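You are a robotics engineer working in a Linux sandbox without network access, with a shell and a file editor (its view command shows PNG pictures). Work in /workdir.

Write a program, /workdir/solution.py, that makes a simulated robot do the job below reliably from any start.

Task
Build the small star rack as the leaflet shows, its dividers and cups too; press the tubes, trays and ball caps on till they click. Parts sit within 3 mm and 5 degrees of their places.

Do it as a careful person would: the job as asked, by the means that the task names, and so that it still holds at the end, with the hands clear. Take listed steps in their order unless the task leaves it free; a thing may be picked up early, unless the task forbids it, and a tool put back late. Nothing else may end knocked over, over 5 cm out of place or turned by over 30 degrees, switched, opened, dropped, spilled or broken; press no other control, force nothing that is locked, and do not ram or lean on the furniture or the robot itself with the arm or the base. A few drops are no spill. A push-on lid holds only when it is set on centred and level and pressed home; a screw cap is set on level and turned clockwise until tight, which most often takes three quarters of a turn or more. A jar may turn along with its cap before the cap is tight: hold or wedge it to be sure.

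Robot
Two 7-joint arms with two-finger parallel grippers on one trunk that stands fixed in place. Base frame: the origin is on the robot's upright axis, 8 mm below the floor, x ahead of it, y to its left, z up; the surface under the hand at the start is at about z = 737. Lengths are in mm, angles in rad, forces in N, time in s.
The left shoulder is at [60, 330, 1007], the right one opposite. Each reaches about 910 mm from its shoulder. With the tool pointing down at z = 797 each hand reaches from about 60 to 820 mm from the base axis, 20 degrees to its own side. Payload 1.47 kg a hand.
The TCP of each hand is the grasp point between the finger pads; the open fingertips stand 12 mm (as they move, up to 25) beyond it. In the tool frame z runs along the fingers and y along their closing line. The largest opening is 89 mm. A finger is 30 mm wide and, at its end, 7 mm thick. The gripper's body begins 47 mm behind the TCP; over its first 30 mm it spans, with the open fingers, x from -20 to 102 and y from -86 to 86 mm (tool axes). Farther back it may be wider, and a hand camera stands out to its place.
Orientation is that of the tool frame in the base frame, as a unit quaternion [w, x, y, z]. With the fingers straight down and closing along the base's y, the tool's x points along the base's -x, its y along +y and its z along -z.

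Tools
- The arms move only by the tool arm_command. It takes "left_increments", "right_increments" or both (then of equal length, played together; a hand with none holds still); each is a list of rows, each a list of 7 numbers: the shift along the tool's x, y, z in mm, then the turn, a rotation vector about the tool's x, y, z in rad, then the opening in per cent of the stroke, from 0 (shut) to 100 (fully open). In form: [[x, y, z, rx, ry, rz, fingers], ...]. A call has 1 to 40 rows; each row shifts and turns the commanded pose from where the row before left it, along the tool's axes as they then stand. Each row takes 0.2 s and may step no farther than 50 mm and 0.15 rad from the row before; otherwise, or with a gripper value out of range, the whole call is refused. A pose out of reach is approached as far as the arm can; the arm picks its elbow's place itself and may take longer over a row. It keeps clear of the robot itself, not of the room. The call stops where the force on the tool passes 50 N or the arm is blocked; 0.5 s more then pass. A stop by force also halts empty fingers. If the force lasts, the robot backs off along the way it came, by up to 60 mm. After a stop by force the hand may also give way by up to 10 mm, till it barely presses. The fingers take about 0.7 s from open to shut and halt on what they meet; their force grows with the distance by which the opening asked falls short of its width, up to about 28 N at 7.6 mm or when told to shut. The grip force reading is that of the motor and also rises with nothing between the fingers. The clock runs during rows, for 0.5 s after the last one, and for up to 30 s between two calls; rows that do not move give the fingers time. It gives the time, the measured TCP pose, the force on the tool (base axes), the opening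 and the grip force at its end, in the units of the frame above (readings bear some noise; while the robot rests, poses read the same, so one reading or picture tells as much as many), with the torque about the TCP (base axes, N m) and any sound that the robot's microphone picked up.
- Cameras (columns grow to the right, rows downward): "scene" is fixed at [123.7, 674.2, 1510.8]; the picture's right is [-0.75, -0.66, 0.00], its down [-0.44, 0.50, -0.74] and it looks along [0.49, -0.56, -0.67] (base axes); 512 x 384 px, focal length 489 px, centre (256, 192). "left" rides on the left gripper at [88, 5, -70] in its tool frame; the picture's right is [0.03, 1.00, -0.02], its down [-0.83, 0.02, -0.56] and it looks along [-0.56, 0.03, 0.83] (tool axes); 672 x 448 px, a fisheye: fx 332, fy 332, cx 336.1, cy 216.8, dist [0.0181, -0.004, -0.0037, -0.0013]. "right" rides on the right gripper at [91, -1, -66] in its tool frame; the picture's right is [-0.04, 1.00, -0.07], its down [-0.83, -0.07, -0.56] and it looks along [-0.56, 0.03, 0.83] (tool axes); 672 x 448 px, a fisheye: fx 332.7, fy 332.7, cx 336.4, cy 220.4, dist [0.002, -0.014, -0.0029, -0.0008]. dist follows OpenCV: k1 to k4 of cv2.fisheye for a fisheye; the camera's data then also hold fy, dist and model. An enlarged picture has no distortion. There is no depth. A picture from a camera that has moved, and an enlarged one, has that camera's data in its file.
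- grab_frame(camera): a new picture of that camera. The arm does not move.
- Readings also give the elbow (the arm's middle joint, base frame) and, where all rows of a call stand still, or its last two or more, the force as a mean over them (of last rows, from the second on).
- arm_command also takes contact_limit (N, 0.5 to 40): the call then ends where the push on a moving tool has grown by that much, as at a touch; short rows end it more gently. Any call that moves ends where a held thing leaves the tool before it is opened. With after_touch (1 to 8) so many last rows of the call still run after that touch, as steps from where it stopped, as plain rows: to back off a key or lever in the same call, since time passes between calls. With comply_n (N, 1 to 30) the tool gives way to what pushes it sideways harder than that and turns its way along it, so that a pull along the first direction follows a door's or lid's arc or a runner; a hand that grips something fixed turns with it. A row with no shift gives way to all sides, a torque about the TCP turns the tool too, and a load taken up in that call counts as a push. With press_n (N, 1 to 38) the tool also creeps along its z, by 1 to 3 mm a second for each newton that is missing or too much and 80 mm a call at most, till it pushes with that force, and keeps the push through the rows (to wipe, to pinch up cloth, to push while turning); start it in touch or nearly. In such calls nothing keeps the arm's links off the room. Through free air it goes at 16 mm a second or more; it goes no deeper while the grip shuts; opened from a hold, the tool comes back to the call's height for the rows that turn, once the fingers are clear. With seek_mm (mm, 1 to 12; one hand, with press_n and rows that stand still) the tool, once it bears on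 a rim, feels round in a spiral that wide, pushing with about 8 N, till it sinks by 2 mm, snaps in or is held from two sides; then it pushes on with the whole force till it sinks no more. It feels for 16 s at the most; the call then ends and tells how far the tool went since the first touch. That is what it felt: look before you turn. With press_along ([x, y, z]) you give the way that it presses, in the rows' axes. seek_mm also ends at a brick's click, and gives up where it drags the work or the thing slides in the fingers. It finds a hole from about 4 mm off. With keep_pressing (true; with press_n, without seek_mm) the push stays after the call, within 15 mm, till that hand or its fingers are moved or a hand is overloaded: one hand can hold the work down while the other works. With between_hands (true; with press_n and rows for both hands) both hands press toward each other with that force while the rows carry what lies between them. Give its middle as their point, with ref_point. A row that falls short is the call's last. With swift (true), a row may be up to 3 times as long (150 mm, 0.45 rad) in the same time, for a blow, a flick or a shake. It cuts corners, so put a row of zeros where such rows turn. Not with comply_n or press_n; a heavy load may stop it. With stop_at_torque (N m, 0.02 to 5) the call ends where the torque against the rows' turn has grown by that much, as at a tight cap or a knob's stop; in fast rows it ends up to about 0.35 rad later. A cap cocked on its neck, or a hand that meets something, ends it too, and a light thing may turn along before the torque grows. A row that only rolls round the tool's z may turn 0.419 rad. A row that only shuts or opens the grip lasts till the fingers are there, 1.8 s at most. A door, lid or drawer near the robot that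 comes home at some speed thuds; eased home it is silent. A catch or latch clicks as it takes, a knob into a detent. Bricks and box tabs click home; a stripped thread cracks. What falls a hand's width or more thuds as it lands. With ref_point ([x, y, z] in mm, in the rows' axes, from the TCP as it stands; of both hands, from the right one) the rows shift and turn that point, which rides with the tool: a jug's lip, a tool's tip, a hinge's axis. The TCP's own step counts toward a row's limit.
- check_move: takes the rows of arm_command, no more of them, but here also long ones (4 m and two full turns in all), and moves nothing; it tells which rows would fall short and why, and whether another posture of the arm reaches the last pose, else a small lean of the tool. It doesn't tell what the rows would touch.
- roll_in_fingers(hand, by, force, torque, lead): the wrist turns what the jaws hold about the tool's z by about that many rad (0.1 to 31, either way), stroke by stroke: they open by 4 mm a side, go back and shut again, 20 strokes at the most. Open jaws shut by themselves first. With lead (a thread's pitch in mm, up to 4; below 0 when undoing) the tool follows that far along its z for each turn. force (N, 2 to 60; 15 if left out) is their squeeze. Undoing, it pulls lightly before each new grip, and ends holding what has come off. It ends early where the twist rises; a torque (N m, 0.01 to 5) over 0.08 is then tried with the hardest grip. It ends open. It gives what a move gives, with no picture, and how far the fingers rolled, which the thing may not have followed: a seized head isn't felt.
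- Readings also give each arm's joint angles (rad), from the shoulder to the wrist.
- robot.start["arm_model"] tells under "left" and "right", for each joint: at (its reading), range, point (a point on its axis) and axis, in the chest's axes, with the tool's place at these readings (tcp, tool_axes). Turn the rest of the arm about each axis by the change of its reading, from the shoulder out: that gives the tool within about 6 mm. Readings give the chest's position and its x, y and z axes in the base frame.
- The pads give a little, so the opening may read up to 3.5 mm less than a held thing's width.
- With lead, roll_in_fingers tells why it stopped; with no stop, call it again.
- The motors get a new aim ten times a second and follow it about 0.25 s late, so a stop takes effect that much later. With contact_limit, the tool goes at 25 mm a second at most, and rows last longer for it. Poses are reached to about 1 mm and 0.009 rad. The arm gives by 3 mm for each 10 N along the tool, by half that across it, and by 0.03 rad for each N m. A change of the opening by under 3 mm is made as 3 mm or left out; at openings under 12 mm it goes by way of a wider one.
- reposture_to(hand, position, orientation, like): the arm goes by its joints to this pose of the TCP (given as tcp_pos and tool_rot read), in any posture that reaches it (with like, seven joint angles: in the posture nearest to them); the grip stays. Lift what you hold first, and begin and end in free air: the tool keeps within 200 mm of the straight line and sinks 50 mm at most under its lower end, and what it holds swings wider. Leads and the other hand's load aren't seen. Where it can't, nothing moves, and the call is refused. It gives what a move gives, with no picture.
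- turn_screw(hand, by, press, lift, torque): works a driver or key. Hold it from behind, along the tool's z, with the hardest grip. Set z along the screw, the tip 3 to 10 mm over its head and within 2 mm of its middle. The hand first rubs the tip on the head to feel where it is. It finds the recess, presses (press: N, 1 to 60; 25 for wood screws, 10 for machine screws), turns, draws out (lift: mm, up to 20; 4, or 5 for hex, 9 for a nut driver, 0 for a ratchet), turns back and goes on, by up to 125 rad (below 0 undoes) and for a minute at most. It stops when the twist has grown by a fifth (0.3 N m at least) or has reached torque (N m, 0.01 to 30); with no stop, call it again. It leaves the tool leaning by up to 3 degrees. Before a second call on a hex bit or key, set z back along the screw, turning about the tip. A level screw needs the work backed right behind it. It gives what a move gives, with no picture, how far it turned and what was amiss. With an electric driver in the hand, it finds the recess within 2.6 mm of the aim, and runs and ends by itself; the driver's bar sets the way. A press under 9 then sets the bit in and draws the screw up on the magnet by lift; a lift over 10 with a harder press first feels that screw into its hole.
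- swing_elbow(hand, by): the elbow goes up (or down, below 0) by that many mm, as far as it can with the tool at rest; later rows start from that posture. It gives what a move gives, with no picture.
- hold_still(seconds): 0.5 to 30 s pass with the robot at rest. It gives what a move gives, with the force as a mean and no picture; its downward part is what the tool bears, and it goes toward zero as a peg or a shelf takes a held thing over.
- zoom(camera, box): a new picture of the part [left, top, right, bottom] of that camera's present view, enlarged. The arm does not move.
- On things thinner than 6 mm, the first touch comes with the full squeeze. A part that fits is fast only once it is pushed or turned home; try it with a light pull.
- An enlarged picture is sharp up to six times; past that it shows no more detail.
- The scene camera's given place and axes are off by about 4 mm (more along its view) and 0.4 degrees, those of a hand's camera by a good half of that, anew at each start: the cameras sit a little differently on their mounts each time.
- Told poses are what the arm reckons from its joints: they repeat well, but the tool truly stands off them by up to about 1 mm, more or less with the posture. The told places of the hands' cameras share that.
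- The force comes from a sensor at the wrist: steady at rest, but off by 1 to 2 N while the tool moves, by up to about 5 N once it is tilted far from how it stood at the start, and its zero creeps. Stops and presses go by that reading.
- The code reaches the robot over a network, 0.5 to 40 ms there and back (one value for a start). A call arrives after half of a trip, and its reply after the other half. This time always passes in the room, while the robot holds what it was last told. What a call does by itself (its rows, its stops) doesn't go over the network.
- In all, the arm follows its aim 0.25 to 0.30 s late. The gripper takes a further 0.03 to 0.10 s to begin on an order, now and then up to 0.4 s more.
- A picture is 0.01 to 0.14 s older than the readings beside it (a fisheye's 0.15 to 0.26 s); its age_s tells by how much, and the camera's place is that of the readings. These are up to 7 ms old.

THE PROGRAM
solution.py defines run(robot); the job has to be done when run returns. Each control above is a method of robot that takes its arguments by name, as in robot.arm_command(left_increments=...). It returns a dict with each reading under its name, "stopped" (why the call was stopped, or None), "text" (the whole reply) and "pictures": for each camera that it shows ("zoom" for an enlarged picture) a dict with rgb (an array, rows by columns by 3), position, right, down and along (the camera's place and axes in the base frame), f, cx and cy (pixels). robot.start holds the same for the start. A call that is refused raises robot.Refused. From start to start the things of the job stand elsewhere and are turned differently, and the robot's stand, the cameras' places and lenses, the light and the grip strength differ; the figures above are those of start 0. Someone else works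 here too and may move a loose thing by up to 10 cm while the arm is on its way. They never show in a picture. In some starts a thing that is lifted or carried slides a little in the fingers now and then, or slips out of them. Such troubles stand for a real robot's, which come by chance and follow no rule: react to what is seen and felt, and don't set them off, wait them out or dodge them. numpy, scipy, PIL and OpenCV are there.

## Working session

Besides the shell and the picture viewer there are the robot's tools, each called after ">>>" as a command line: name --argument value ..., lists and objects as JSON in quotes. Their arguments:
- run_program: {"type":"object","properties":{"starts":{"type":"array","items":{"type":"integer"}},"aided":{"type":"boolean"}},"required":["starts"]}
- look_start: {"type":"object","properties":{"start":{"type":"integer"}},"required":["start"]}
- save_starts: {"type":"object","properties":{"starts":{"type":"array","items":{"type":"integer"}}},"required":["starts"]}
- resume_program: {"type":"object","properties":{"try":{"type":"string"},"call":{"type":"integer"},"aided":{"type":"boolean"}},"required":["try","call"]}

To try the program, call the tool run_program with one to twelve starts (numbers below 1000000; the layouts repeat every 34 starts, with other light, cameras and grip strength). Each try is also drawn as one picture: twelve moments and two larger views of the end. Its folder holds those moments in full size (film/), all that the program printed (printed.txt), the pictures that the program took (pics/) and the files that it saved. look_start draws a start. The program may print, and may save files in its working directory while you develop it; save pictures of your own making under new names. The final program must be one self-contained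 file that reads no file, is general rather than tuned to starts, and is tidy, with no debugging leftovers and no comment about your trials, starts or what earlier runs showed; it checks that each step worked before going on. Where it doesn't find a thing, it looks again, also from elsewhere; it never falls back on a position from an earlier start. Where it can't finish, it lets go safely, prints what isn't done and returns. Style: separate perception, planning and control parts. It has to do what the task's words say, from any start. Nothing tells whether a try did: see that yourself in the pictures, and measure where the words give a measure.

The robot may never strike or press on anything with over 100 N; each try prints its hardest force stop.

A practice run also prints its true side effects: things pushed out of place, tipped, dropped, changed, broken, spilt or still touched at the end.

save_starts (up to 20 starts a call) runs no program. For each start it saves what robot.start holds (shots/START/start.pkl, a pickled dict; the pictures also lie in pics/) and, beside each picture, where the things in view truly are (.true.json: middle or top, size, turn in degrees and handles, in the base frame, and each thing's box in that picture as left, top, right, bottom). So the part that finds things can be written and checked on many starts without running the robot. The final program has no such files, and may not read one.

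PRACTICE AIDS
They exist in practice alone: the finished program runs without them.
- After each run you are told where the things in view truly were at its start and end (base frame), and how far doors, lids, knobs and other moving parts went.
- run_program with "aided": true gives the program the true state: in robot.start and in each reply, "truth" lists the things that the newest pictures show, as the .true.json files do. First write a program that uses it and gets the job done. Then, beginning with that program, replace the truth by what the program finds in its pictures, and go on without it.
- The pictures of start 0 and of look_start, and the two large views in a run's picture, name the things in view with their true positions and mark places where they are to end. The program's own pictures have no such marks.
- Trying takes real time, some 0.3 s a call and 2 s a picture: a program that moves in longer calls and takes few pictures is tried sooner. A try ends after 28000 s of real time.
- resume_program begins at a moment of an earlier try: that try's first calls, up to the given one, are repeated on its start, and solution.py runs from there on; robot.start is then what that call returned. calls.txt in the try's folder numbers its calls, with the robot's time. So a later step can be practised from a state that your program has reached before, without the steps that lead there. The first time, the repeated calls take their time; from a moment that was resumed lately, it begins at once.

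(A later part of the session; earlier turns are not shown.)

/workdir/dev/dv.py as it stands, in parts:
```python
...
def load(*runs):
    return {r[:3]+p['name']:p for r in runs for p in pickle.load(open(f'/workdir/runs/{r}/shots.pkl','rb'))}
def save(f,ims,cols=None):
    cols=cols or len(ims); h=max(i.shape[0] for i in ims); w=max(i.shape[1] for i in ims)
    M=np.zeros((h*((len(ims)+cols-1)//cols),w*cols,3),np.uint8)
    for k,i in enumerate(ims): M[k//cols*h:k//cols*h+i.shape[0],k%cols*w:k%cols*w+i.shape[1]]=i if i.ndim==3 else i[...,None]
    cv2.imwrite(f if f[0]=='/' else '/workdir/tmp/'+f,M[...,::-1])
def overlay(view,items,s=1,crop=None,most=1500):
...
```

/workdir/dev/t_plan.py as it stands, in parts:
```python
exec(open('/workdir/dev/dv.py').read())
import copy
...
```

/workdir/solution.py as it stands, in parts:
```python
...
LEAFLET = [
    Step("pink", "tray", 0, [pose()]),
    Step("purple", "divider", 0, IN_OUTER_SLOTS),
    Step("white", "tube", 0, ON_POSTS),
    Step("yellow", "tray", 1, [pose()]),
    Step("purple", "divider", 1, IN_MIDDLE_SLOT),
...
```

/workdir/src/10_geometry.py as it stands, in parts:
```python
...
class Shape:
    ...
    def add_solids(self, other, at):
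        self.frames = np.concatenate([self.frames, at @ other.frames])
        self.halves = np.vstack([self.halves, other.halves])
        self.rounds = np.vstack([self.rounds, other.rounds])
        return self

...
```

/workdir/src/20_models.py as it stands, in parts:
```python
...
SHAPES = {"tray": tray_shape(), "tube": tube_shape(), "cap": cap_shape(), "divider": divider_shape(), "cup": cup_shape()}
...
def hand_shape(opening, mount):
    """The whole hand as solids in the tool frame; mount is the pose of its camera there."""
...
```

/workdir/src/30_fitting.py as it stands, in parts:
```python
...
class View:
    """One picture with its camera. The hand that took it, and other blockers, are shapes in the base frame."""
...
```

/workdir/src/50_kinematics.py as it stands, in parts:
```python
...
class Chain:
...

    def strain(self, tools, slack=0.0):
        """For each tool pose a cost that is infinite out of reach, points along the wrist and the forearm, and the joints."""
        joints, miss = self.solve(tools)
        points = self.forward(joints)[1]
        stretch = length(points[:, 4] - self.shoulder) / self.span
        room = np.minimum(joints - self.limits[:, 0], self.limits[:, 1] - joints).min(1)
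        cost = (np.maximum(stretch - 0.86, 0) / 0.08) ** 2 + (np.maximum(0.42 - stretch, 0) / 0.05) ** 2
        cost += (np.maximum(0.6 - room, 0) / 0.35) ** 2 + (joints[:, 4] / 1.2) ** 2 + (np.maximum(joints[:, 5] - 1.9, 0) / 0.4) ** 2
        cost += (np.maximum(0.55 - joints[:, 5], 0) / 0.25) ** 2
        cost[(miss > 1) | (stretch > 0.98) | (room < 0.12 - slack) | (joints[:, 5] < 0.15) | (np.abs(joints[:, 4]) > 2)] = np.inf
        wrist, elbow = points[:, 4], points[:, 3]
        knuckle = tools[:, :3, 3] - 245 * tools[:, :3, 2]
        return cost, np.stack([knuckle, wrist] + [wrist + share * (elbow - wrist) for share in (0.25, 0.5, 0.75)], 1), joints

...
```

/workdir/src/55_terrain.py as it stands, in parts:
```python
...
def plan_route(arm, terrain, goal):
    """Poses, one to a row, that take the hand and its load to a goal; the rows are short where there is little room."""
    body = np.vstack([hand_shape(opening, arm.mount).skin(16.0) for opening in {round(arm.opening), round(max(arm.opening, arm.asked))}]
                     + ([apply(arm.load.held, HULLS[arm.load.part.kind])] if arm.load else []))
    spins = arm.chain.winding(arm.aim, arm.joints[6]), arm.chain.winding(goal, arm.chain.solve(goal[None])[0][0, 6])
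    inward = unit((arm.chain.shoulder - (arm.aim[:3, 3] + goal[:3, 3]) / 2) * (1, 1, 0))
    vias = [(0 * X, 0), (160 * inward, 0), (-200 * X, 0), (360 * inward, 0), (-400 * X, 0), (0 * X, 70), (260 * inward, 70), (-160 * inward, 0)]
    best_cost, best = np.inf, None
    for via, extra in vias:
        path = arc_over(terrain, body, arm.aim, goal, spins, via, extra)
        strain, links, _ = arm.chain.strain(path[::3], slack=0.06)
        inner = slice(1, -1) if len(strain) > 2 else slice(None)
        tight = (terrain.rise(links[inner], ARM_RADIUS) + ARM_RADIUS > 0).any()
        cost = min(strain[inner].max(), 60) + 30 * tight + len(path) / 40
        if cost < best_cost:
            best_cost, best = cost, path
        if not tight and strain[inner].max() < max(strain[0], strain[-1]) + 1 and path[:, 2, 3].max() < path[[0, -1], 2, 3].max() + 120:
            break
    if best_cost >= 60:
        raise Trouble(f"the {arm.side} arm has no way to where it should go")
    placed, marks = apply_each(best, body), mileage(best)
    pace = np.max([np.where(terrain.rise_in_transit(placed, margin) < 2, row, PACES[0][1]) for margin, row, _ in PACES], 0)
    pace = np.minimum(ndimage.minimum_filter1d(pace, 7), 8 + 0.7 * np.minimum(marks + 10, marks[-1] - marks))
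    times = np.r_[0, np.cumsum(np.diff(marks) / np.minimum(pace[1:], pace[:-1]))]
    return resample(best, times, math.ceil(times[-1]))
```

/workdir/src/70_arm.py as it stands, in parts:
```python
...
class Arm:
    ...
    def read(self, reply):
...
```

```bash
        """Brings a camera to where it sees a target, and gives that arm."""
        arm, tool = plan_look(self.arms, self.terrain(), target, distance, way, spin)
        self.travel(arm, tool, STROKE)
        return arm

    def survey(self):
        """Looks over the whole table, and finds the board and the parts."""
        rows = [(370, 340), (590, 360), (590, 120), (370, 110), (370, -110), (590, -120), (590, -360), (370, -340)]
        views = [self.view_of(np.array((x, y, BOARD_GUESS)), 360, spin=math.pi).look() for x, y in rows]
        board = find_board(views)
        if board.support < 0.2:
            raise Trouble("the board is not to be seen")
        self.scene.board = shifted(board.at, Z * 1.5)
        self.scene.find(views)
        self.scene.level_board()
        self.search(lambda: not self.scene.missing(), views, 6)

    def search(self, found, views=(), most=12):
        """Looks, each time where least has been seen, till found() holds; tells whether it does."""
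        views = list(views)
        for count in range(most):
            if found():
                break
            spot = self.scene.least_seen(views, self.hint)
            ways = [-Z] + [unit((math.cos(side), math.sin(side), -1.3)) for side in count + np.arange(6)]
            built = Shape()
            for part in self.scene.built:
                built.add_solids(part.shape, part.at)
            way = min(ways, key=lambda way: built.hides(spot + grid(steps(40, 20), steps(40, 20), [0]), spot - 330 * way).mean())
            views.append(self.view_of(spot, 330 if count % 3 < 2 else 250, way).look())
            self.scene.find(views[-8:], self.loads, spot, (230, 280))
        return found()

    def examine(self, arm, part):
        """Fits a loose part from close by, and sees whether its neighbours are still where they were."""
        wide = arm.look()
        self.scene.forget_moved(wide, part)
        if not self.scene.refit(part, [wide if part.kind == "tray" else arm.look(part.middle, CLOSE_UP[part.kind] + 6)]):
            self.scene.parts.remove(part)
            self.hint = part.middle
            raise Trouble(f"the {part} is not where it was")
        if self.scene.missing(self.loads):
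            self.scene.find([wide], self.loads, part.middle, (200, 200))

    def look_at_load(self, arm):
        """Measures how the hand holds its load, and gives the views."""
        load = arm.load
        middle = apply(arm.at @ load.held, PROBES[load.part.kind].mean(0))
        views = [arm.look()]
        if load.part.kind in ROUND:
            views.append(arm.look(middle - 8 * Z, CLOSE_UP[load.part.kind] + 6))
        fit = fit_held(load, [view.mask(self.scene.built) for view in views])
        if fit.support < SURE or arm.opening < load.grasp.width - 4.5:
            raise Slipped(arm)
        load.held, load.part.at = inverse(views[0].tool) @ fit.at, fit.at
        return views

    def pick_up(self, part, goal):
        """Takes a loose part so that it can go to a goal, and gives the arm; None if no arm can do that."""
        arm = None
        for _ in range(4):
            terrain = self.terrain(part)
            pick = plan_pick(self.arms, terrain, part, goal)
            if pick is None:
                return None
            lowest = apply(pick.tool, hand_points(pick.arm, round(pick.grasp.opening))[0])[:, 2].min()
            over = shifted(pick.tool, Z * max(APPROACH, terrain.top + TUBE_LENGTH + 12 - lowest))
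            distance, angle = gap_between(pick.arm.aim, over)
            if pick.arm is arm and distance < 14 and angle < 0.3:
                break
            arm = pick.arm
            self.travel(arm, over, pick.grasp.opening)
            self.examine(arm, part)
        arm = pick.arm
        self.travel(arm, over, pick.grasp.opening)
        self.hint, part.views = part.middle, []
        if arm.feel(pick.tool, TOUCH + 1) > 3.5:
            raise Trouble(f"the fingers met something on their way to the {part}")
        self.scene.parts.remove(part)
        arm.set_opening(0)
        arm.load = Load(part, pick.grasp, inverse(pick.grasp.tool))
        arm.load.held[:3, 3] += (arm.aim[:3, 3] - arm.at[:3, 3]) @ arm.at[:3, :3] * (1, 0, 1)
        if abs(arm.opening - pick.grasp.width + 1) > 3.6:
            slipped = Slipped(arm)
            arm.set_opening(max(pick.grasp.opening, arm.opening + 4))
            raise slipped
        self.lift_clear(arm)
        self.look_at_load(arm)
        return arm

    def carry_over(self, arm, goal, height):
        """Brings the load to a height over a goal."""
        tool = plan_put(arm, self.terrain(), goal)
        if tool is None:
            raise Trouble(f"the {arm.load.part} can't be put down as it is held")
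        self.travel(arm, shifted(tool, Z * height))

    def tool_for(self, arm, goal):
        """The tool pose nearest to the present one that puts the load at a goal."""
        load = arm.load
        return nearest_like(load.part.kind, goal, arm.aim @ load.held) @ inverse(load.held)

    def let_go(self, arm):
        """Opens the fingers and rises; the load is then part of the scene again."""
        load, arm.load = arm.load, None
        load.part.at = arm.at @ load.held
        self.scene.parts.append(load.part)
        arm.set_opening(load.grasp.opening)
        self.lift_clear(arm)

    def set_down(self, arm, goal):
        """Puts the load down on the board."""
        self.carry_over(arm, goal, TUBE_LENGTH + 14)
        self.look_at_load(arm)
        tool = self.tool_for(arm, goal)
        arm.move(shifted(tool, Z * (TUBE_LENGTH + 8)))
        self.hint = goal[:3, 3]
        if arm.feel(shifted(tool, Z * 6), TOUCH) > 2 or arm.feel(shifted(tool, -Z * 2), TOUCH - 1, 2.0) > 6:
            raise Trouble(f"the {arm.load.part} met something on its way down")
        self.let_go(arm)

    def see_rack(self, arm, views, without=None):
        if not self.scene.fit_rack(views, [arm.load.part] if arm.load else [], without):
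            raise Trouble("the rack is not where it was")

    def seat(self, arm, seat):
        """Lowers the load into its seat in the rack, and lets go."""
        scene, part = self.scene, arm.load.part
        entry = ENTRY[part.kind]
        self.carry_over(arm, scene.rack @ seat, entry + 16)
        for attempt in range(6):
            self.see_rack(arm, self.look_at_load(arm))
            tool = self.tool_for(arm, scene.rack @ seat)
            distance, angle = gap_between(arm.aim, shifted(tool, Z * (entry + 16)))
            if distance > 7 or angle > 0.09:
                self.carry_over(arm, scene.rack @ seat, entry + 16)
                continue
            arm.move(shifted(tool, Z * (entry + 6)), 4)
            arm.feel(shifted(tool, Z * (3.5 if part.kind == "cap" else -1)), TOUCH, 3.0)
            self.look_at_load(arm)
            goal = nearest_like(part.kind, scene.rack @ seat, part.at)
            off = apply(inverse(goal) @ part.at, HULLS[part.kind]) - HULLS[part.kind]
            if off[:, 2].max() < 7.5 and length(off[:, :2]).max() < 4.5:
                part.seat = inverse(scene.rack) @ goal
                self.let_go(arm)
                scene.move_rack(scene.rack)
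                return
            arm.move(shifted(arm.aim, Z * (tool[2, 3] + entry + 16 - arm.aim[2, 3])), 6)
        raise Trouble(f"the {part} does not go into its place")

    def check_seated(self, arm, part):
        """Looks at a part in the rack, and tells how far its highest and its most displaced point are from the seat."""
        views = [arm.look()]
        if part.kind in ROUND:
            views.append(arm.look(part.middle, CLOSE_UP[part.kind]))
        self.see_rack(arm, views, part)
        fit = self.scene.fit_seated(part, views)
        if fit.support < SURE:
            self.scene.parts.remove(part)
            self.hint = part.middle
            raise Trouble(f"the {part} did not stay in its place")
        off = apply(inverse(part.at) @ fit.at, HULLS[part.kind]) - HULLS[part.kind]
        return off[:, 2].max(), length(off).max()

    def press(self, part, spot):
        """Presses a spot of a part down with shut fingertips, and tells whether there was a click."""
        arm, tool = plan_press(self.arms, self.terrain(), apply(part.at, spot))
        self.travel(arm, shifted(tool, Z * 15), 0)
        before, clicks = apply(part.at, spot), arm.clicks
        self.check_seated(arm, part)
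        tool = shifted(tool, apply(part.at, spot) - before)
        arm.move(shifted(tool, Z * 7), 5)
        give = unit(-Z - tool[2, 2] * tool[:3, 2])
        arm.feel(shifted(tool, Z * 2), PRESS, 3.0)
        arm.feel(shifted(tool, Z * 2 + 22 * give), PRESS, 2.0)
        arm.move(shifted(tool, Z * 15), 6)
        return arm.clicks > clicks

    def finish(self, part):
        """Presses a seated part home where it is a push fit, and checks it."""
        for spot in PRESS_SPOTS.get(part.kind, []):
            self.press(part, spot)
        arm = next(arm for arm in self.arms if arm.busy)
        self.check_seated(arm, part)
        part.home = True
E
cat > src/80_job.py <<'E'
# ======================================================================================
# THE JOB
# ======================================================================================

SPARE_TRIES = 5


class Job:
    def __init__(self, robot):
        self.scene = Scene()
        self.hands = Hands(robot, self.scene)

    def open_seats(self, step):
        taken = [part.seat[:3, 3] for part in self.scene.built if step.takes(part)]
        return [seat for seat in step.seats if all(length(seat[:3, 3] - place) > 10 for place in taken)]

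    def done(self, step):
        return not self.open_seats(step) and all(part.home for part in self.scene.built if step.takes(part))

    def candidates(self, step):
        """The loose parts that a step takes; missing ones are looked for first."""
        scene, hands = self.scene, self.hands
        if scene.missing():
            hands.search(lambda: not scene.missing(), most=3)
        if not hands.search(lambda: any(step.takes(part) for part in scene.loose)):
            raise Trouble(f"no {step.colour} {step.kind} is to be found")
        return [part for part in scene.loose if step.takes(part)]

    def relay(self, part, goal, later=None):
        """Moves a loose part to a spot from where it can go to its goal."""
        rest = plan_relay(self.hands.arms, self.scene, part, goal, later)
        arm = None if rest is None else self.hands.pick_up(part, rest)
        if arm is None:
            raise Trouble(f"no hand can get at the {part}")
        self.hands.set_down(arm, rest)

    def fetch(self, part, goal):
        """Takes a part for a goal, by way of a stopover if need be, and gives the arm that holds it."""
        for _ in range(3):
            if part.kind == "cap" and not part.views:
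                self.hands.examine(self.hands.view_of(part.middle, 210), part)
            arm = self.hands.pick_up(part, goal)
            if arm:
                return arm
            self.relay(part, goal)
        raise Trouble(f"the {part} can't be brought to its place")

    def terrain_before(self, step, rack, without):
        """The terrain as it will be when the last part of a step is fetched."""
        steps_done = LEAFLET[:LEAFLET.index(step) + 1]
        built = [Part(done.colour, done.kind, rack @ seat) for done in steps_done[:-1] for seat in done.seats]
        later = [part for part in self.scene.loose if part is not without and any(other.takes(part) for other in LEAFLET[len(steps_done):])]
        return Terrain(self.scene.board, built + later)

    def clear_round(self, rack, base):
        """Moves away the parts that are in the way of the rack, or that it would shut in as it grows."""
        for part in self.scene.loose:
            gap = outside_rack(rack[None], apply(part.at, HULLS[part.kind]))[0]
            if part is not base and part in self.scene.parts and gap < 130:
                step = [step for step in LEAFLET if step.takes(part)][-1]
                later, goal = self.terrain_before(step, rack, part), rack @ step.seats[0]
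                if gap < 8 or not any(stays_in_reach(self.hands.arms, part, rack @ seat, later) for seat in step.seats):
                    self.relay(part, goal, later)

    def lay_base(self, step):
        """Puts the base tray where the rack can be built."""
        hands, base = self.hands, self.candidates(step)[0]
        site = choose_site(hands.arms, self.scene, base)
        if gap_between(site, base.at)[0] > 0:
            for part in self.scene.others(base):
                if outside_rack(site[None], apply(part.at, HULLS[part.kind]))[0] < 8:
                    later = Terrain(self.scene.board, self.scene.others(part) + [Part(base.colour, base.kind, site)])
                    self.relay(part, site @ [other for other in LEAFLET if other.takes(part)][-1].seats[0], later)
            arm = self.fetch(base, site)
            hands.set_down(arm, site)
            hands.examine(arm, base)
        base.seat, base.home = pose(), True

    def add_part(self, step):
        """Builds one more part of a step in."""
        scene, hands = self.scene, self.hands
        part = next((part for part in scene.built if not part.home), None)
        if part is None:
            if step.kind == "tube" and len(self.open_seats(step)) == len(step.seats):
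                self.clear_round(scene.rack, None)
            parts, seats = self.candidates(step), self.open_seats(step)
            i, j = choose_pair(hands.arms, scene, parts, [scene.rack @ seat for seat in seats])
            part = parts[i]
            hands.seat(self.fetch(part, scene.rack @ seats[j]), seats[j])
        hands.finish(part)

    def recover(self, trouble):
        """Gets the hands clear and empty after a trouble."""
        hands = self.hands
        if isinstance(trouble, Slipped):
            hands.hint = trouble.where
        for arm in hands.arms:
            if arm.busy:
                hands.lift_clear(arm)
            if arm.load:
                step = next(step for step in LEAFLET if step.takes(arm.load.part) and not self.done(step))
                rest = plan_unload(hands.arms, arm, self.scene, self.scene.rack @ step.seats[0] if self.scene.built else arm.load.part.at)
                if rest is None:
                    raise Trouble(f"there is no room to put the {arm.load.part} down")
                hands.set_down(arm, rest)

    def work_on(self, step):
        trouble, spare = None, SPARE_TRIES
        while trouble or not self.done(step):
            try:
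                if trouble:
                    self.recover(trouble)
                    trouble = None
                elif step is LEAFLET[0]:
                    self.lay_base(step)
                else:
                    self.add_part(step)
            except Trouble as new:
                print(f"Step {LEAFLET.index(step) + 1}: {new}.")
                trouble, spare = new, spare - 1
                if spare < 0:
                    raise

    def build(self):
        self.hands.survey()
        for step in LEAFLET:
            self.work_on(step)

    def leave(self):
        for arm in self.hands.arms:
            self.hands.rest(arm)


def run(robot):
    job = Job(robot)
    try:
        job.build()
    except Trouble as trouble:
        print(f"Stopped: {trouble}.")
    job.leave()
    undone = [f"{number} ({step.colour} {step.kind})" for number, step in enumerate(LEAFLET, 1) if not job.done(step)]
    print("Steps not done: " + ", ".join(undone) if undone else "The rack is built.")
E
cat > dev/tap.py <<'E'


# ---------------------------------------------------------------- dev tap (not in the final build)
import pickle, time, traceback, os
np.set_printoptions(precision=1, suppress=True, linewidth=200)
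_T = dict(t=0, n=0, log=open('log.txt', 'w'), fits=[], k=0, truth=None)
def _log(*a): print('%6.1f #%d' % (_T['t'], _T['n']), *a, file=_T['log'], flush=True)
def _p(t): return '%s r%s' % (t[:3, 3], turn_of(t) / DEG)
def _d(a, b): return '%s r%s' % (a[:3, 3] - b[:3, 3], turn_of(a @ inverse(b)) / DEG)
class _Tap:
    def __init__(s, r): s.r = r; s.start = r.start; s.Refused = r.Refused
    def __getattr__(s, k):
        def f(**kw):
            r = getattr(s.r, k)(**kw); _T['n'] += 1; _T['t'] = r.get('t', _T['t']); _T['reply'] = r
            if r.get('heard'): _log('   HEARD', r['heard'])
            if r.get('stopped') and 'as much as was asked' not in r['stopped']: _log('   STOP', r['stopped'])
            if k not in ('arm_command', 'zoom', 'grab_frame'): _log('   ', k, {a: b for a, b in kw.items() if np.size(b) < 8})
            return r
        return f
def _wrap(owner, name, before=None, after=None):
    old = owner[name] if isinstance(owner, dict) else getattr(owner, name)
    def new(*a, **kw):
        if before: before(*a, **kw)
        r = old(*a, **kw)
        if after: after(r, *a, **kw)
        return r
    owner.__setitem__(name, new) if isinstance(owner, dict) else setattr(owner, name, new)
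def _rec(tag, views, **kw):
    _T['k'] += 1
    _T['fits'].append(dict(k=_T['k'], tag=tag, views=[dict(v.meta, solids=(v.blockers.frames, v.blockers.halves, v.blockers.rounds)) for v in views if hasattr(v, 'meta')], **kw))
    return 'f%d' % _T['k']
def _look_after(v, arm, *a, **k):
    v.meta = dict(n=_T['n'], side=arm.side, camera=v.camera, told=v.told, tool=v.tool, focal=v.focal, centre=v.centre, lens=v.lens, opening=arm.opening, mount=arm.mount)
    cv2.imwrite('v%04d.jpg' % _T['n'], v.rgb[..., ::-1], [cv2.IMWRITE_JPEG_QUALITY, 96, cv2.IMWRITE_JPEG_SAMPLING_FACTOR, cv2.IMWRITE_JPEG_SAMPLING_FACTOR_444])
_G = globals()
_wrap(Arm, 'look', after=_look_after)
_wrap(Arm, 'feel', after=lambda r, s, goal, force, *a: _log('   feel', s.side[0], force, 'left %.1f' % r, 'off', _d(s.at, goal), 'F', s.force))
_wrap(Arm, 'set_opening', after=lambda r, s, w: _log('   opening', w, '->', s.opening, 'F', s.force))
_wrap(Arm, 'follow', after=lambda r, s, poses: _log('   go', s.side[0], len(poses), s.at[:3, 3], 'tilt %d spin %d' % (angle_between(s.at[:3, 2], -Z) / DEG, spin_of(s.at) / DEG), 'err', _d(s.at, poses[-1]), 'q3 %.1f' % s.joints[2]))
_wrap(_G, 'fit_held', after=lambda f, load, views: _log('   held', load.part.kind, _rec('held', views, kind=load.part.kind, at=f.at, prior=views[0].tool @ load.held, pad=load.grasp.pad, width=load.grasp.width), 's%.2f n%d' % (f.support, f.count), 'moved', _d(pose(-load.grasp.pad) @ inverse(views[0].tool) @ f.at @ inverse(load.held) @ pose(load.grasp.pad), pose())))
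def _refit0(s, part, views): _T['was'] = part.at; _T['old'] = list(part.views)
_wrap(Scene, 'refit', _refit0, lambda ok, s, part, views: _log('   refit', part, _rec('refit', _T['old'] + views, kind=part.kind, at=part.at, prior=_T['was']), ok, 's%.2f' % edge_support(part.shape, part.at, views).support, part.at[:3, 3], 'tilt %.0f' % (tilt_of(part.at) / DEG), 'moved', _d(part.at, _T['was'])))
def _rack0(s, *a, **k): _T['was'] = s.rack
def _rack1(ok, s, views, also=(), without=None):
    top = max((p for p in s.built if p.kind == 'tray' and p is not without), key=lambda p: p.seat[2, 3])
    _log('   rack', _rec('rack', views, kind='tray', at=top.at, prior=_T['was'] @ top.seat), ok, 's%.2f' % _T['sup'], 'moved', _d(top.at, _T['was'] @ top.seat), 'tilt %.2f' % (tilt_of(s.rack) / DEG))
_wrap(_G, 'refine_pose', after=lambda f, *a, **k: _T.__setitem__('sup', f.support))
_wrap(Scene, 'fit_rack', _rack0, _rack1)
_wrap(Scene, 'fit_seated', after=lambda f, s, part, views: _log('   seated', part, _rec('seated', views, kind=part.kind, at=f.at, prior=part.at), 's%.2f n%d' % (f.support, f.count), 'off', _d(inverse(part.at) @ f.at, pose())))
def _find0(s, *a, **k): _T['parts'] = list(s.parts)
_wrap(Scene, 'find', _find0, lambda r, s, views, *a, **k: _log('find', _rec('find', views, board=s.board, parts=[(p.colour, p.kind, p.at, p.seat) for p in _T['parts']], args=a[1:], new=[(p.colour, p.kind, p.at) for p in s.parts if p not in _T['parts']]), '; '.join('%s %s t%d' % (p, p.middle.round(), tilt_of(p.at) / DEG) for p in s.parts if p not in _T['parts']), 'missing', s.missing()))
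_wrap(Scene, 'forget_moved', _find0, lambda r, s, view, target: [_log('   FORGOT', p, p.middle, _rec('forgot', [view.mask(s.parts)], kind=p.kind, at=p.at, prior=p.at)) for p in _T['parts'] if p not in s.parts])
_wrap(_G, 'plan_pick', after=lambda p, arms, t, part, goal: _log(' pick?', part, part.middle.round(), p and '%s grasp %d cost %.1f' % (p.arm.side, GRASPS[part.kind].index(p.grasp), p.cost)))
_wrap(_G, 'choose_site', after=lambda r, arms, s, base: _log('site', _p(r), 'from', _p(base.at), 'board', _p(s.board)))
for _n in ('set_down', 'seat', 'press', 'finish', 'search'): _wrap(Hands, _n, lambda *a, _n=_n, **k: _log(' ' + _n.upper()))
for _n in ('relay', 'recover'): _wrap(Job, _n, lambda s, a, *b, _n=_n: _log(_n.upper(), a))
def _state(job):
    import copy
    d = dict(board=job.scene.board, parts=[(p.colour, p.kind, p.at, p.seat, p.home) for p in job.scene.parts], arms=[(a.mount, a.told_mount, a.aim, a.asked, a.busy, a.lens.__dict__ | dict(rgb=None, tones=None, _field=None, _open=None, hand=None, blockers=None)) for a in job.hands.arms], model={k: job.hands.arms[0].robot.start[k] for k in ('arm_model', 'chest position', 'chest axes')})
    _T.setdefault('states', {})[_T['n']] = d
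def _add0(job, step): _state(job); _log('== STEP', LEAFLET.index(step) + 1, step.colour, step.kind, 'cpu %.0f' % time.process_time())
_wrap(Job, 'add_part', _add0); _wrap(Job, 'lay_base', _add0)
_run = run
def run(robot):
    t0 = time.time()
    try: _run(_Tap(robot))
    except Exception: print(traceback.format_exc()[-1500:]); _log(traceback.format_exc())
    pickle.dump(dict(fits=_T['fits'], states=_T.get('states')), open('fits.pkl', 'wb')); print('wall %.0f sim %.0f cpu %.0f calls %d' % (time.time() - t0, _T['t'], time.process_time(), _T['n']))
E
cat > mk <<'E'
#!/bin/bash
cd /workdir
if [ "$1" = final ]; then cat src/*.py | sed -e :a -e '/^\n*$/{$d;N;ba' -e '}' > solution.py; else cat src/*.py dev/tap.py $1 > solution.py; fi
python -m py_compile solution.py
E
chmod +x mk; for f in src/*.py; do python - $f <<'E'
import sys; s=open(sys.argv[1]).read().rstrip('\n')+'\n\n\n'; open(sys.argv[1],'w').write(s)
E
done
cat > tmp/short.py <<'E'
LEAFLET[:] = LEAFLET[:4]
E
./mk tmp/short.py; (OMP_NUM_THREADS=1 python dev/t_plan.py 010_start{4,6,7} > tmp/a.txt 2>&1 &) ; OMP_NUM_THREADS=1 python dev/t_plan.py 010_start{10,13,2} > tmp/b.txt 2>&1; sleep 8; cat tmp/a.txt tmp/b.txt | sed -E 's/ (tub|div|tra|cup)[LR][01]\.[0-9]\([0-9,]+\)//g'
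```

```text
4 32s rows 1345 site [484. -66.] 85 from [535. -95.] capL2.4(49,34) capR2.9(25,58) RELAYcapL9.8(15,0) capL2.1(49,34) RELAYcapR3.1(13,13) capR1.7(49,34)
6 28s rows 1268 site [574.  20.] 84 from [590.   1.] p14 p14 capL0.7(0,0) capL2.5(33,50) capR2.9(33,50) p15 RELAYcapL2.0(0,0) capL2.5(49,34) p14
7 22s rows 1169 site [ 544. -121.] 83 from [ 556. -229.] p15 capL2.3(26,26) p14 capL3.7(49,34) capR3.8(27,56) capL5.4(25,58)
10 26s rows 1145 site [520. -19.] 98 from [549. -23.] capR0.7(20,20) capR2.6(25,58) capL4.8(41,42) FAILcap[302. -20. 744.] cupR2.4(20,20)
13 29s rows 1234 site [539.  -7.] 94 from [600.  27.] capL2.3(49,34) capR3.6(25,58) FAILcap[ 348. -400.  735.] RELAYcapL1.6(0,0) capL2.1(33,50)
2 25s rows 1151 site [551. -11.] 88 from [624. -55.] capR2.7(33,50) capL3.0(49,34) capL3.7(33,50) p14 FAILcap[631. 103. 749.]
```

```bash
cd /workdir; wc -l src/*.py solution.py; tail -3 solution.py
```

```text
   240 src/10_geometry.py
   187 src/20_models.py
   231 src/30_fitting.py
   223 src/35_finding.py
   166 src/40_tracking.py
    93 src/50_kinematics.py
   163 src/55_terrain.py
   278 src/60_grasps.py
   115 src/70_arm.py
   238 src/75_skills.py
   144 src/80_job.py
  2147 solution.py
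  4225 total
    except Exception: print(traceback.format_exc()[-1500:]); _log(traceback.format_exc())
    pickle.dump(dict(fits=_T['fits'], states=_T.get('states')), open('fits.pkl', 'wb')); print('wall %.0f sim %.0f cpu %.0f calls %d' % (time.time() - t0, _T['t'], time.process_time(), _T['n']))
LEAFLET[:] = LEAFLET[:4]
```

>>> run_program --starts '[0,1]'

```text
start 0: the program ran to its end; ended at 7 s after 1 calls; force stops 0; side effects: none; picture: runs/011_start0/film.png
truly, at the start (base frame, mm): pink star tray middle [632.0, -16.0, 775.0], turned 99.0 degrees; purple divider middle [446.0, 55.0, 767.0], turned -179.0 degrees; purple divider middle [411.0, 37.0, 767.0], turned -155.0 degrees; purple divider middle [489.0, -103.0, 767.0], turned -177.0 degrees; purple divider middle [431.0, -96.0, 767.0], turned 166.0 degrees; purple hanging cup middle [410.0, 310.0, 768.0], turned 56.0 degrees; purple hanging cup middle [405.0, -267.0, 768.0], turned -1.0 degrees; yellow star tray middle [703.0, -328.0, 772.0], turned 130.0 degrees; orange star tray middle [611.0, 231.0, 775.0], turned 0.0 degrees; white tube middle [554.0, -310.0, 780.0], turned -96.0 degrees; white tube middle [484.0, 195.0, 780.0], turned -15.0 degrees; white tube middle [467.0, 297.0, 780.0], turned -154.0 degrees; white tube middle [517.0, -236.0, 780.0], turned -20.0 degrees; blue tube middle [453.0, 251.0, 780.0], turned 70.0 degrees; blue tube middle [523.0, -289.0, 780.0], turned 96.0 degrees; blue tube middle [489.0, 165.0, 780.0], turned -101.0 degrees
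truly, at the end (base frame, mm): pink star tray middle [632.0, -16.0, 775.0], turned 99.0 degrees; purple divider middle [446.0, 55.0, 767.0], turned -179.0 degrees; purple divider middle [411.0, 37.0, 767.0], turned -155.0 degrees; purple divider middle [489.0, -103.0, 767.0], turned -177.0 degrees; purple divider middle [431.0, -96.0, 767.0], turned 166.0 degrees; purple hanging cup middle [410.0, 310.0, 768.0], turned 56.0 degrees; purple hanging cup middle [405.0, -267.0, 768.0], turned -1.0 degrees; yellow star tray middle [703.0, -328.0, 772.0], turned 130.0 degrees; orange star tray middle [611.0, 231.0, 775.0], turned 0.0 degrees; white tube middle [554.0, -310.0, 780.0], turned -96.0 degrees; white tube middle [484.0, 195.0, 780.0], turned -15.0 degrees; white tube middle [467.0, 297.0, 780.0], turned -154.0 degrees; white tube middle [517.0, -236.0, 780.0], turned -20.0 degrees; blue tube middle [453.0, 251.0, 780.0], turned 70.0 degrees; blue tube middle [523.0, -289.0, 780.0], turned 96.0 degrees; blue tube middle [489.0, 165.0, 780.0], turned -101.0 degrees
Stopped: the right arm has no way to where it should go.
Traceback (most recent call last):
  File "solution.py", line 2144, in run
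    try: _run(_Tap(robot))
         ~~~~^^^^^^^^^^^^^
  File "solution.py", line 2074, in run
    job.leave()
    ~~~~~~~~~^^
  File "solution.py", line 2065, in leave
    self.hands.rest(arm)
    ~~~~~~~~~~~~~~~^^^^^
  File "solution.py", line 1725, in rest
    arm.follow(plan_route(arm, self.terrain(), arm.rest))
               ~~~~~~~~~~^^^^^^^^^^^^^^^^^^^^^^^^^^^^^^^
  File "solution.py", line 1296, in plan_route
    raise Trouble(f"the {arm.side} arm has no way to where it should go")
<run_path>.Trouble: the right arm has no way to where it should go

wall 6 sim 7 cpu 2 calls 1

start 1: the program ran to its end; ended at 129 s after 65 calls; force stops 0; side effects: none; picture: runs/011_start1/film.png
truly, at the start (base frame, mm): pink star tray middle [578.0, 114.0, 760.0], turned 132.0 degrees; purple divider middle [345.0, 175.0, 751.0], turned -159.0 degrees; purple divider middle [314.0, 188.0, 751.0], turned -173.0 degrees; purple divider middle [383.0, 46.0, 751.0], turned -12.0 degrees; purple divider middle [327.0, 31.0, 751.0], turned 157.0 degrees; purple hanging cup middle [312.0, 434.0, 753.0], turned -66.0 degrees; purple hanging cup middle [378.0, -210.0, 753.0], turned 135.0 degrees; yellow star tray middle [516.0, 456.0, 760.0], turned 84.0 degrees; orange star tray middle [621.0, -220.0, 756.0], turned 139.0 degrees; white tube middle [420.0, -75.0, 765.0], turned 23.0 degrees; white tube middle [375.0, 312.0, 765.0], turned 146.0 degrees; white tube middle [463.0, -173.0, 765.0], turned 89.0 degrees; white tube middle [421.0, -115.0, 765.0], turned -70.0 degrees; blue tube middle [368.0, 403.0, 765.0], turned 36.0 degrees; blue tube middle [358.0, 482.0, 765.0], turned 158.0 degrees; blue tube middle [357.0, 376.0, 765.0], turned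 -19.0 degrees
truly, at the end (base frame, mm): pink star tray middle [535.0, 61.0, 760.0], turned 82.0 degrees; purple divider middle [345.0, 175.0, 751.0], turned -159.0 degrees; purple divider middle [314.0, 188.0, 751.0], turned -173.0 degrees; purple divider middle [540.0, 101.0, 767.0], turned -98.0 degrees; purple divider middle [529.0, 22.0, 767.0], turned 83.0 degrees; purple hanging cup middle [312.0, 434.0, 753.0], turned -66.0 degrees; purple hanging cup middle [378.0, -210.0, 753.0], turned 135.0 degrees; yellow star tray middle [516.0, 456.0, 760.0], turned 84.0 degrees; orange star tray middle [621.0, -220.0, 756.0], turned 139.0 degrees; white tube middle [420.0, -75.0, 765.0], turned 23.0 degrees; white tube middle [375.0, 312.0, 765.0], turned 146.0 degrees; white tube middle [463.0, -173.0, 765.0], turned 89.0 degrees; white tube middle [421.0, -115.0, 765.0], turned -70.0 degrees; blue tube middle [368.0, 403.0, 765.0], turned 36.0 degrees; blue tube middle [358.0, 482.0, 765.0], turned 158.0 degrees; blue tube middle [357.0, 376.0, 765.0], turned -19.0 degrees
Traceback (most recent call last):
  File "solution.py", line 2144, in run
    try: _run(_Tap(robot))
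         ~~~~^^^^^^^^^^^^^
  File "solution.py", line 2071, in run
    job.build()
    ~~~~~~~~~^^
  File "solution.py", line 2061, in build
    self.work_on(step)
    ~~~~~~~~~~~~^^^^^^
  File "solution.py", line 2051, in work_on
    self.add_part(step)
    ~~~~~~~~~~~~~^^^^^^
  File "solution.py", line 2102, in new
    r = old(*a, **kw)
  File "solution.py", line 2019, in add_part
    self.clear_round(scene.rack, None)
    ~~~~~~~~~~~~~~~~^^^^^^^^^^^^^^^^^^
  File "solution.py", line 1994, in clear_round
    step = [step for step in LEAFLET if step.takes(part)][-1]
           ~~~~~~~~~~~~~~~~~~~~~~~~~~~~~~~~~~~~~~~~~~~~~~^^^^
IndexError: list index out of range

wall 180 sim 129 cpu 27 calls 65
```

```bash
cd /workdir; cat runs/011_start0/log.txt | head -5; cut -c1-210 runs/011_start1/log.txt | head -90
```

```text
   6.7 #1    go l 25 [ 329.5  480.3 1100.3] tilt 0 spin 179 err [-0.5  0.3  0.3] r[-0.1 -0.2 -0.1] q3 -0.1
   6.7 #1 Traceback (most recent call last):
  File "solution.py", line 2144, in run
    try: _run(_Tap(robot))
         ~~~~^^^^^^^^^^^^^
   6.3 #1    go r 25 [ 330.2 -479.5 1099.5] tilt 0 spin 179 err [ 0.2  0.5 -0.5] r[-0.1 -0.2 -0.2] q3 -0.5
  12.1 #2    go l 25 [ 340.6  354.1 1016.2] tilt 12 spin -180 err [-0.3  0.   0.2] r[-0.1  0.3 -0. ] q3 -0.0
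  14.7 #4    go l 8 [ 561.1  374.  1016.4] tilt 13 spin 179 err [ 0.2 -0.1  0.4] r[ 0.2 -0.1 -0.1] q3 -0.1
  17.4 #6    go l 9 [ 560.8  133.4 1016.1] tilt 13 spin 179 err [-0.1 -0.7  0.1] r[ 0.1 -0.1 -0.2] q3 0.2
  20.0 #8    go l 8 [ 340.5  123.5 1015.7] tilt 13 spin 179 err [-0.4 -0.6 -0.3] r[ 0.1 -0.1 -0.1] q3 0.3
  22.6 #10    go l 8 [ 340.5  -96.3 1016.6] tilt 12 spin 179 err [-0.4 -0.4  0.6] r[ 0.1  0.  -0.1] q3 0.7
  24.9 #12    go l 7 [ 499.2 -105.5 1002.9] tilt 25 spin -179 err [0.4 0.4 0.6] r[-0.2  0.2  0.2] q3 0.6
  29.6 #14    go l 18 [ 329.6  480.5 1099.6] tilt 0 spin -179 err [-0.4  0.5 -0.4] r[-0.1 -0.1  0.1] q3 -0.3
  31.9 #15    go r 8 [ 503.4 -357.   991.7] tilt 25 spin 179 err [-0.3  0.2  0.2] r[ 0.1  0.2 -0.1] q3 -0.5
  34.3 #17    go r 7 [ 342.8 -337.6 1004. ] tilt 13 spin 179 err [-0.4 -0.4 -0.4] r[-0.2 -0.2 -0.1] q3 -0.3
  34.3 #18 find f1 pink tray [579. 115. 765.] t0; yellow tray [517. 457. 765.] t0; orange tray [ 620. -219.  761.] t1; purple cup [ 375. -207.  756.] t0; purple cup [313. 431. 755.] t0; blue tube [368. 404. 786
  34.3 #18  SEARCH
  34.3 #18 == STEP 1 pink tray cpu 22
  34.3 #18  SEARCH
  34.3 #18 site [534.8  60.9 729.8] r[-0.   0.  82.2] from [578.8 115.  728.2] r[ -0.   -0.1 132.4] board [457.7 131.8 729.8] r[-0.  -0.   7.2]
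  34.3 #18  pick? pink tray [579. 115. 765.] right grasp 11 cost 0.3
  56.7 #19    go r 15 [636.4  49.4 838.2] tilt 10 spin -137 err [-0.2  0.9 -0.2] r[ 0.1 -0.1  0.2] q3 -0.2
  56.7 #20    refit pink tray f2 True s0.92 [577.5 114.4 729.1] tilt 0 moved [-1.3 -0.6  0.9] r[-0.1  0.1  0. ]
  56.7 #20  pick? pink tray [578. 114. 765.] right grasp 11 cost 0.3
  58.0 #21    go r 1 [634.9  48.5 837.9] tilt 10 spin -137 err [-0.5  0.4 -0.5] r[ 0.3 -0.2  0.1] q3 -0.2
  61.3 #22    feel r 5.0 left 0.0 off [-0.3  0.3  0.1] r[0.1 0.2 0.2] F [-0.3 -0.2  0.3]
  62.3 #23    opening 0 -> 2.7 F [-0.2  0.   0.2]
  65.0 #24    go r 10 [634.8  48.1 860.3] tilt 9 spin -137 err [-0.6 -0.   1. ] r[-0.   0.2  0.1] q3 -0.2
  65.0 #25    held tray f3 s0.59 n500 moved [-0.1  0.  -0.5] r[-0.3  0.2 -0.1]
  65.0 #25  SET_DOWN
  68.2 #26    go r 11 [520.1 -25.9 862.1] tilt 9 spin 172 err [-0.8  0.1  0.4] r[-0.4  0.2  0. ] q3 -0.5
  68.2 #27    held tray f4 s0.61 n500 moved [-0.1 -0.   0.2] r[ 0. -0.  0.]
  69.3 #28    go r 1 [520.4 -26.1 855.9] tilt 9 spin 172 err [-0.5 -0.   0. ] r[ 0.3 -0.   0.2] q3 -0.5
  73.1 #29    feel r 4.0 left 0.0 off [-0.   0.5  0.1] r[-0.1  0.1  0. ] F [-0.4 -0.2 -1.1]
  75.0 #30    feel r 3.0 left 2.0 off [0.1 0.9 1.8] r[-0.1  0.1  0. ] F [-0.7  0.2 -0.3]
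  75.9 #31    opening 14.0 -> 14.0 F [-0.6  0.1 -0.1]
  78.1 #32    go r 7 [521.2 -25.9 837.6] tilt 9 spin 172 err [0.3 0.2 0.2] r[0.1 0.1 0. ] q3 -0.4
  78.1 #33    refit pink tray f5 True s0.92 [534.5  61.7 729.5] tilt 0 moved [-0.2 -0.  -0. ] r[  0.4   0.2 180. ]
  78.1 #33 == STEP 2 purple divider cpu 24
  78.1 #33  SEARCH
  78.1 #33  pick? purple divider [383.  46. 748.] right grasp 3 cost 0.6
  83.0 #34    go r 17 [383.3  47.  836. ] tilt 0 spin -102 err [ 0.2  0.6 -0.7] r[-0.1 -0.  -0.2] q3 -0.1
  83.0 #36    refit purple divider f6 True s0.88 [382.6  45.1 729.6] tilt 0 moved [-0.4 -1.4  0.3] r[-0.1 -0.1 -0.1]
  83.0 #36  pick? purple divider [383.  45. 749.] right grasp 3 cost 0.6
  84.2 #37    go r 1 [383.2  45.3 836.3] tilt 0 spin -102 err [ 0.5  0.1 -0.4] r[-0.   0.1 -0.1] q3 -0.1
  87.5 #38    feel r 5.0 left 0.0 off [0.7 0.3 1.1] r[-0.   0.2 -0.1] F [-0.1 -0.1  0.2]
  88.6 #39    opening 0 -> 2.7 F [ 0.  -0.2  0.2]
  91.4 #40    go r 10 [383.2  46.  857.7] tilt 0 spin -102 err [0.5 0.8 0.4] r[-0.   0.2 -0.1] q3 -0.1
  91.4 #41    held divider f7 s0.82 n226 moved [-0.  -0.  -0.1] r[0.1 0.1 0.1]
  91.4 #41  SEAT
  96.3 #42    go r 20 [540.9 102.2 840.4] tilt 0 spin 172 err [0.5 0.8 0.5] r[-0.  -0.1  0.4] q3 -0.3
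  96.3 #43    held divider f8 s0.77 n227 moved [ 0.2  0.  -0.1] r[ 0.   0.4 -0. ]
  96.3 #43    rack f9 True s0.91 moved [ 0.1 -0.2  0.4] r[ 0.  -0.1 -0. ] tilt 0.09
  97.8 #44    go r 3 [540.6 101.6 830. ] tilt 0 spin 172 err [ 0.3  0.5 -0.2] r[0.2 0.2 0.2] q3 -0.3
 101.5 #45    feel r 4.0 left 0.0 off [-0.   0.1  0.6] r[ 0.1 -0.3 -0.1] F [0.3 0.2 1.7]
 101.5 #46    held divider f10 s0.83 n102 moved [ 0.   0.  -0.2] r[-0.1 -0.1 -0. ]
 102.5 #47    opening 14.1 -> 14.0 F [ 0.  -0.3 -0.5]
 104.2 #48    go r 5 [539.9 101.2 835.9] tilt 0 spin 172 err [-0.4  0.1  0.1] r[-0.1 -0.1 -0.1] q3 -0.3
 104.2 #48  FINISH
 104.2 #49    rack f11 True s0.91 moved [-0.5 -0.3 -0.2] r[-0.   0.1 -0.1] tilt 0.15
 104.2 #49    seated purple divider f12 s0.82 n359 off [-0.1 -0.2  2. ] r[ 0.9 -0.  -0.1]
 104.2 #49 == STEP 2 purple divider cpu 25
 104.2 #49  SEARCH
 104.2 #49  pick? purple divider [328.  31. 749.] right grasp 3 cost 0.3
 108.5 #50    go r 15 [327.2  31.8 835.8] tilt 0 spin -112 err [-0.8  0.5 -0.9] r[ 0.2 -0.3 -0.3] q3 -0.1
 108.5 #52    refit purple divider f13 True s0.90 [327.3  30.2 730.1] tilt 0 moved [-0.6 -1.1  0.4] r[-0.1  0.  -0. ]
 108.5 #52  pick? purple divider [327.  30. 749.] right grasp 3 cost 0.3
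 109.7 #53    go r 1 [327.4  30.7 836.8] tilt 0 spin -112 err [0.  0.4 0.1] r[0.  0.2 0.2] q3 -0.1
 113.0 #54    feel r 5.0 left 0.0 off [-0.7  0.6 -0.3] r[0.  0.2 0.2] F [ 0.2 -0.5 -0.3]
 114.0 #55    opening 0 -> 2.7 F [ 0.  -0.3  0. ]
 116.5 #56    go r 9 [327.   31.1 855.3] tilt 0 spin -112 err [-0.4  0.8 -0.8] r[-0.4 -0.   0.2] q3 -0.1
 116.5 #57    held divider f14 s0.87 n228 moved [ 0.4 -0.   0.3] r[0.2 0.1 0.1]
 116.5 #57  SEAT
 121.1 #58    go r 18 [528.9  22.  838.7] tilt 0 spin 172 err [-0.   0.3 -0.6] r[-0.  -0.2 -0.2] q3 -0.4
 121.1 #59    held divider f15 s0.78 n230 moved [ 0.2 -0.  -0.1] r[0.2 0.2 0. ]
 121.1 #59    rack f16 True s0.92 moved [-0.   0.2  0.1] r[ 0.  -0.1  0.1] tilt 0.08
 122.5 #60    go r 3 [528.8  22.2 829. ] tilt 0 spin 172 err [ 0.1  0.3 -0.3] r[ 0.1 -0.4 -0.3] q3 -0.3
 126.0 #61    feel r 4.0 left 0.0 off [0.1 0.3 0.9] r[0.  0.1 0.2] F [ 0.2 -0.6  2. ]
 126.0 #62    held divider f17 s0.86 n104 moved [ 0.4  0.1 -0.3] r[-0.5  0.2 -0.1]
 127.0 #63    opening 14.1 -> 14.0 F [ 0.1 -0.4 -0.2]
 128.9 #64    go r 6 [528.1  21.9 836.1] tilt 0 spin 172 err [-0.6 -0.   0.2] r[ 0.  -0.1  0.3] q3 -0.3
 128.9 #64  FINISH
 128.9 #65    rack f18 True s0.90 moved [ 0.3 -0.5  0. ] r[0. 0. 0.] tilt 0.11
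 128.9 #65    seated purple divider f19 s0.79 n354 off [0.1 0.3 1.8] r[ 1.  -0.2  0.1]
 128.9 #65 == STEP 3 white tube cpu 27
 128.9 #65 Traceback (most recent call last):
  File "solution.py", line 2144, in run
    try: _run(_Tap(robot))
         ~~~~^^^^^^^^^^^^^
  File "solution.py", line 2071, in run
    job.build()
    ~~~~~~~~~^^
  File "solution.py", line 2061, in build
    self.work_on(step)
    ~~~~~~~~~~~~^^^^^^
```

```bash
cd /workdir; python - <<'E'
p='/workdir/src/50_kinematics.py'; s=open(p).read()
s=s.replace("def strain(self, tools, slack=0.0):","def strain(self, tools, counted=7):")
s=s.replace("self.limits[:, 1] - joints).min(1)","self.limits[:, 1] - joints)[:, :counted].min(1)").replace("(room < 0.12 - slack)","(room < 0.12)")
open(p,'w').write(s)
p='/workdir/src/55_terrain.py'; s=open(p).read()
s=s.replace("arm.chain.strain(path[::3], slack=0.06)","arm.chain.strain(path[::3], 6)")
open(p,'w').write(s)
E
cat >> dev/dv.py <<'E'
def rundir(r):
    g=glob.glob('/workdir/runs/%03d_start%s'%(int(r.split(':')[0]),r.split(':')[1])); return g[0]
def mkview(d,m):
    rgb=cv2.imread('%s/v%04d.jpg'%(d,m['n']))[...,::-1].copy(); T=m['told']
    pic=dict(rgb=rgb,right=T[:3,0],down=T[:3,1],along=T[:3,2],position=T[:3,3],f=m['focal'][0],fy=m['focal'][1],cx=m['centre'][0]+.5,cy=m['centre'][1]+.5)
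    if m['lens'] is not None: pic.update(dist=m['lens'],model='fisheye')
    v=View(pic); v.camera=m['camera']; v.tool=m['tool']; v.hand.add_solids(hand_shape(m['opening'],m['mount']),v.tool); v.blockers.frames,v.blockers.halves,v.blockers.rounds=m['solids']; v.meta=m
    return v
def fits(r,tag=None,kind=None,ks=None):
    d=rundir(r); out=[]
    for f in pickle.load(open(d+'/fits.pkl','rb'))['fits']:
        if (tag and f['tag']!=tag) or (kind and f.get('kind')!=kind) or (ks and f['k'] not in ks): continue
        f['views']=[mkview(d,m) for m in f['views']]; out.append(f)
    return out
E
cat > dev/fv.py <<'E'
exec(open('/workdir/dev/dv.py').read())
# usage: fv.py RUN:START k... ; overlays of logged fits
ims=[]; r=None
for a in sys.argv[1:]:
    if ':' in a: r=a; continue
    raw=a.endswith('r'); last=a.rstrip('r').endswith('z'); k=int(a.rstrip('rz'))
    for f in fits(r,ks=[k]):
        for v in f['views'][-1:] if last else f['views']:
            items=[(SHAPES[f['kind']],f['at'])] if 'kind' in f else [(SHAPES[p[1]],p[2]) for p in f['parts']+f['new']]
            im=overlay(v,[] if raw else items,1,most=900)
            if im.shape[0]>448: im=cv2.resize(im,None,fx=448/im.shape[0],fy=448/im.shape[0],interpolation=cv2.INTER_AREA)
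            cv2.putText(im,'%s f%d %s'%(r,k,f['tag']),(5,15),0,.5,(255,255,255)); ims.append(im)
save('a.png',ims,min(len(ims),2 if max(i.shape[1] for i in ims)>500 else 3))
E
python dev/fv.py 11:1 3 8 10 12; ./mk
```

```text
(no output)
```

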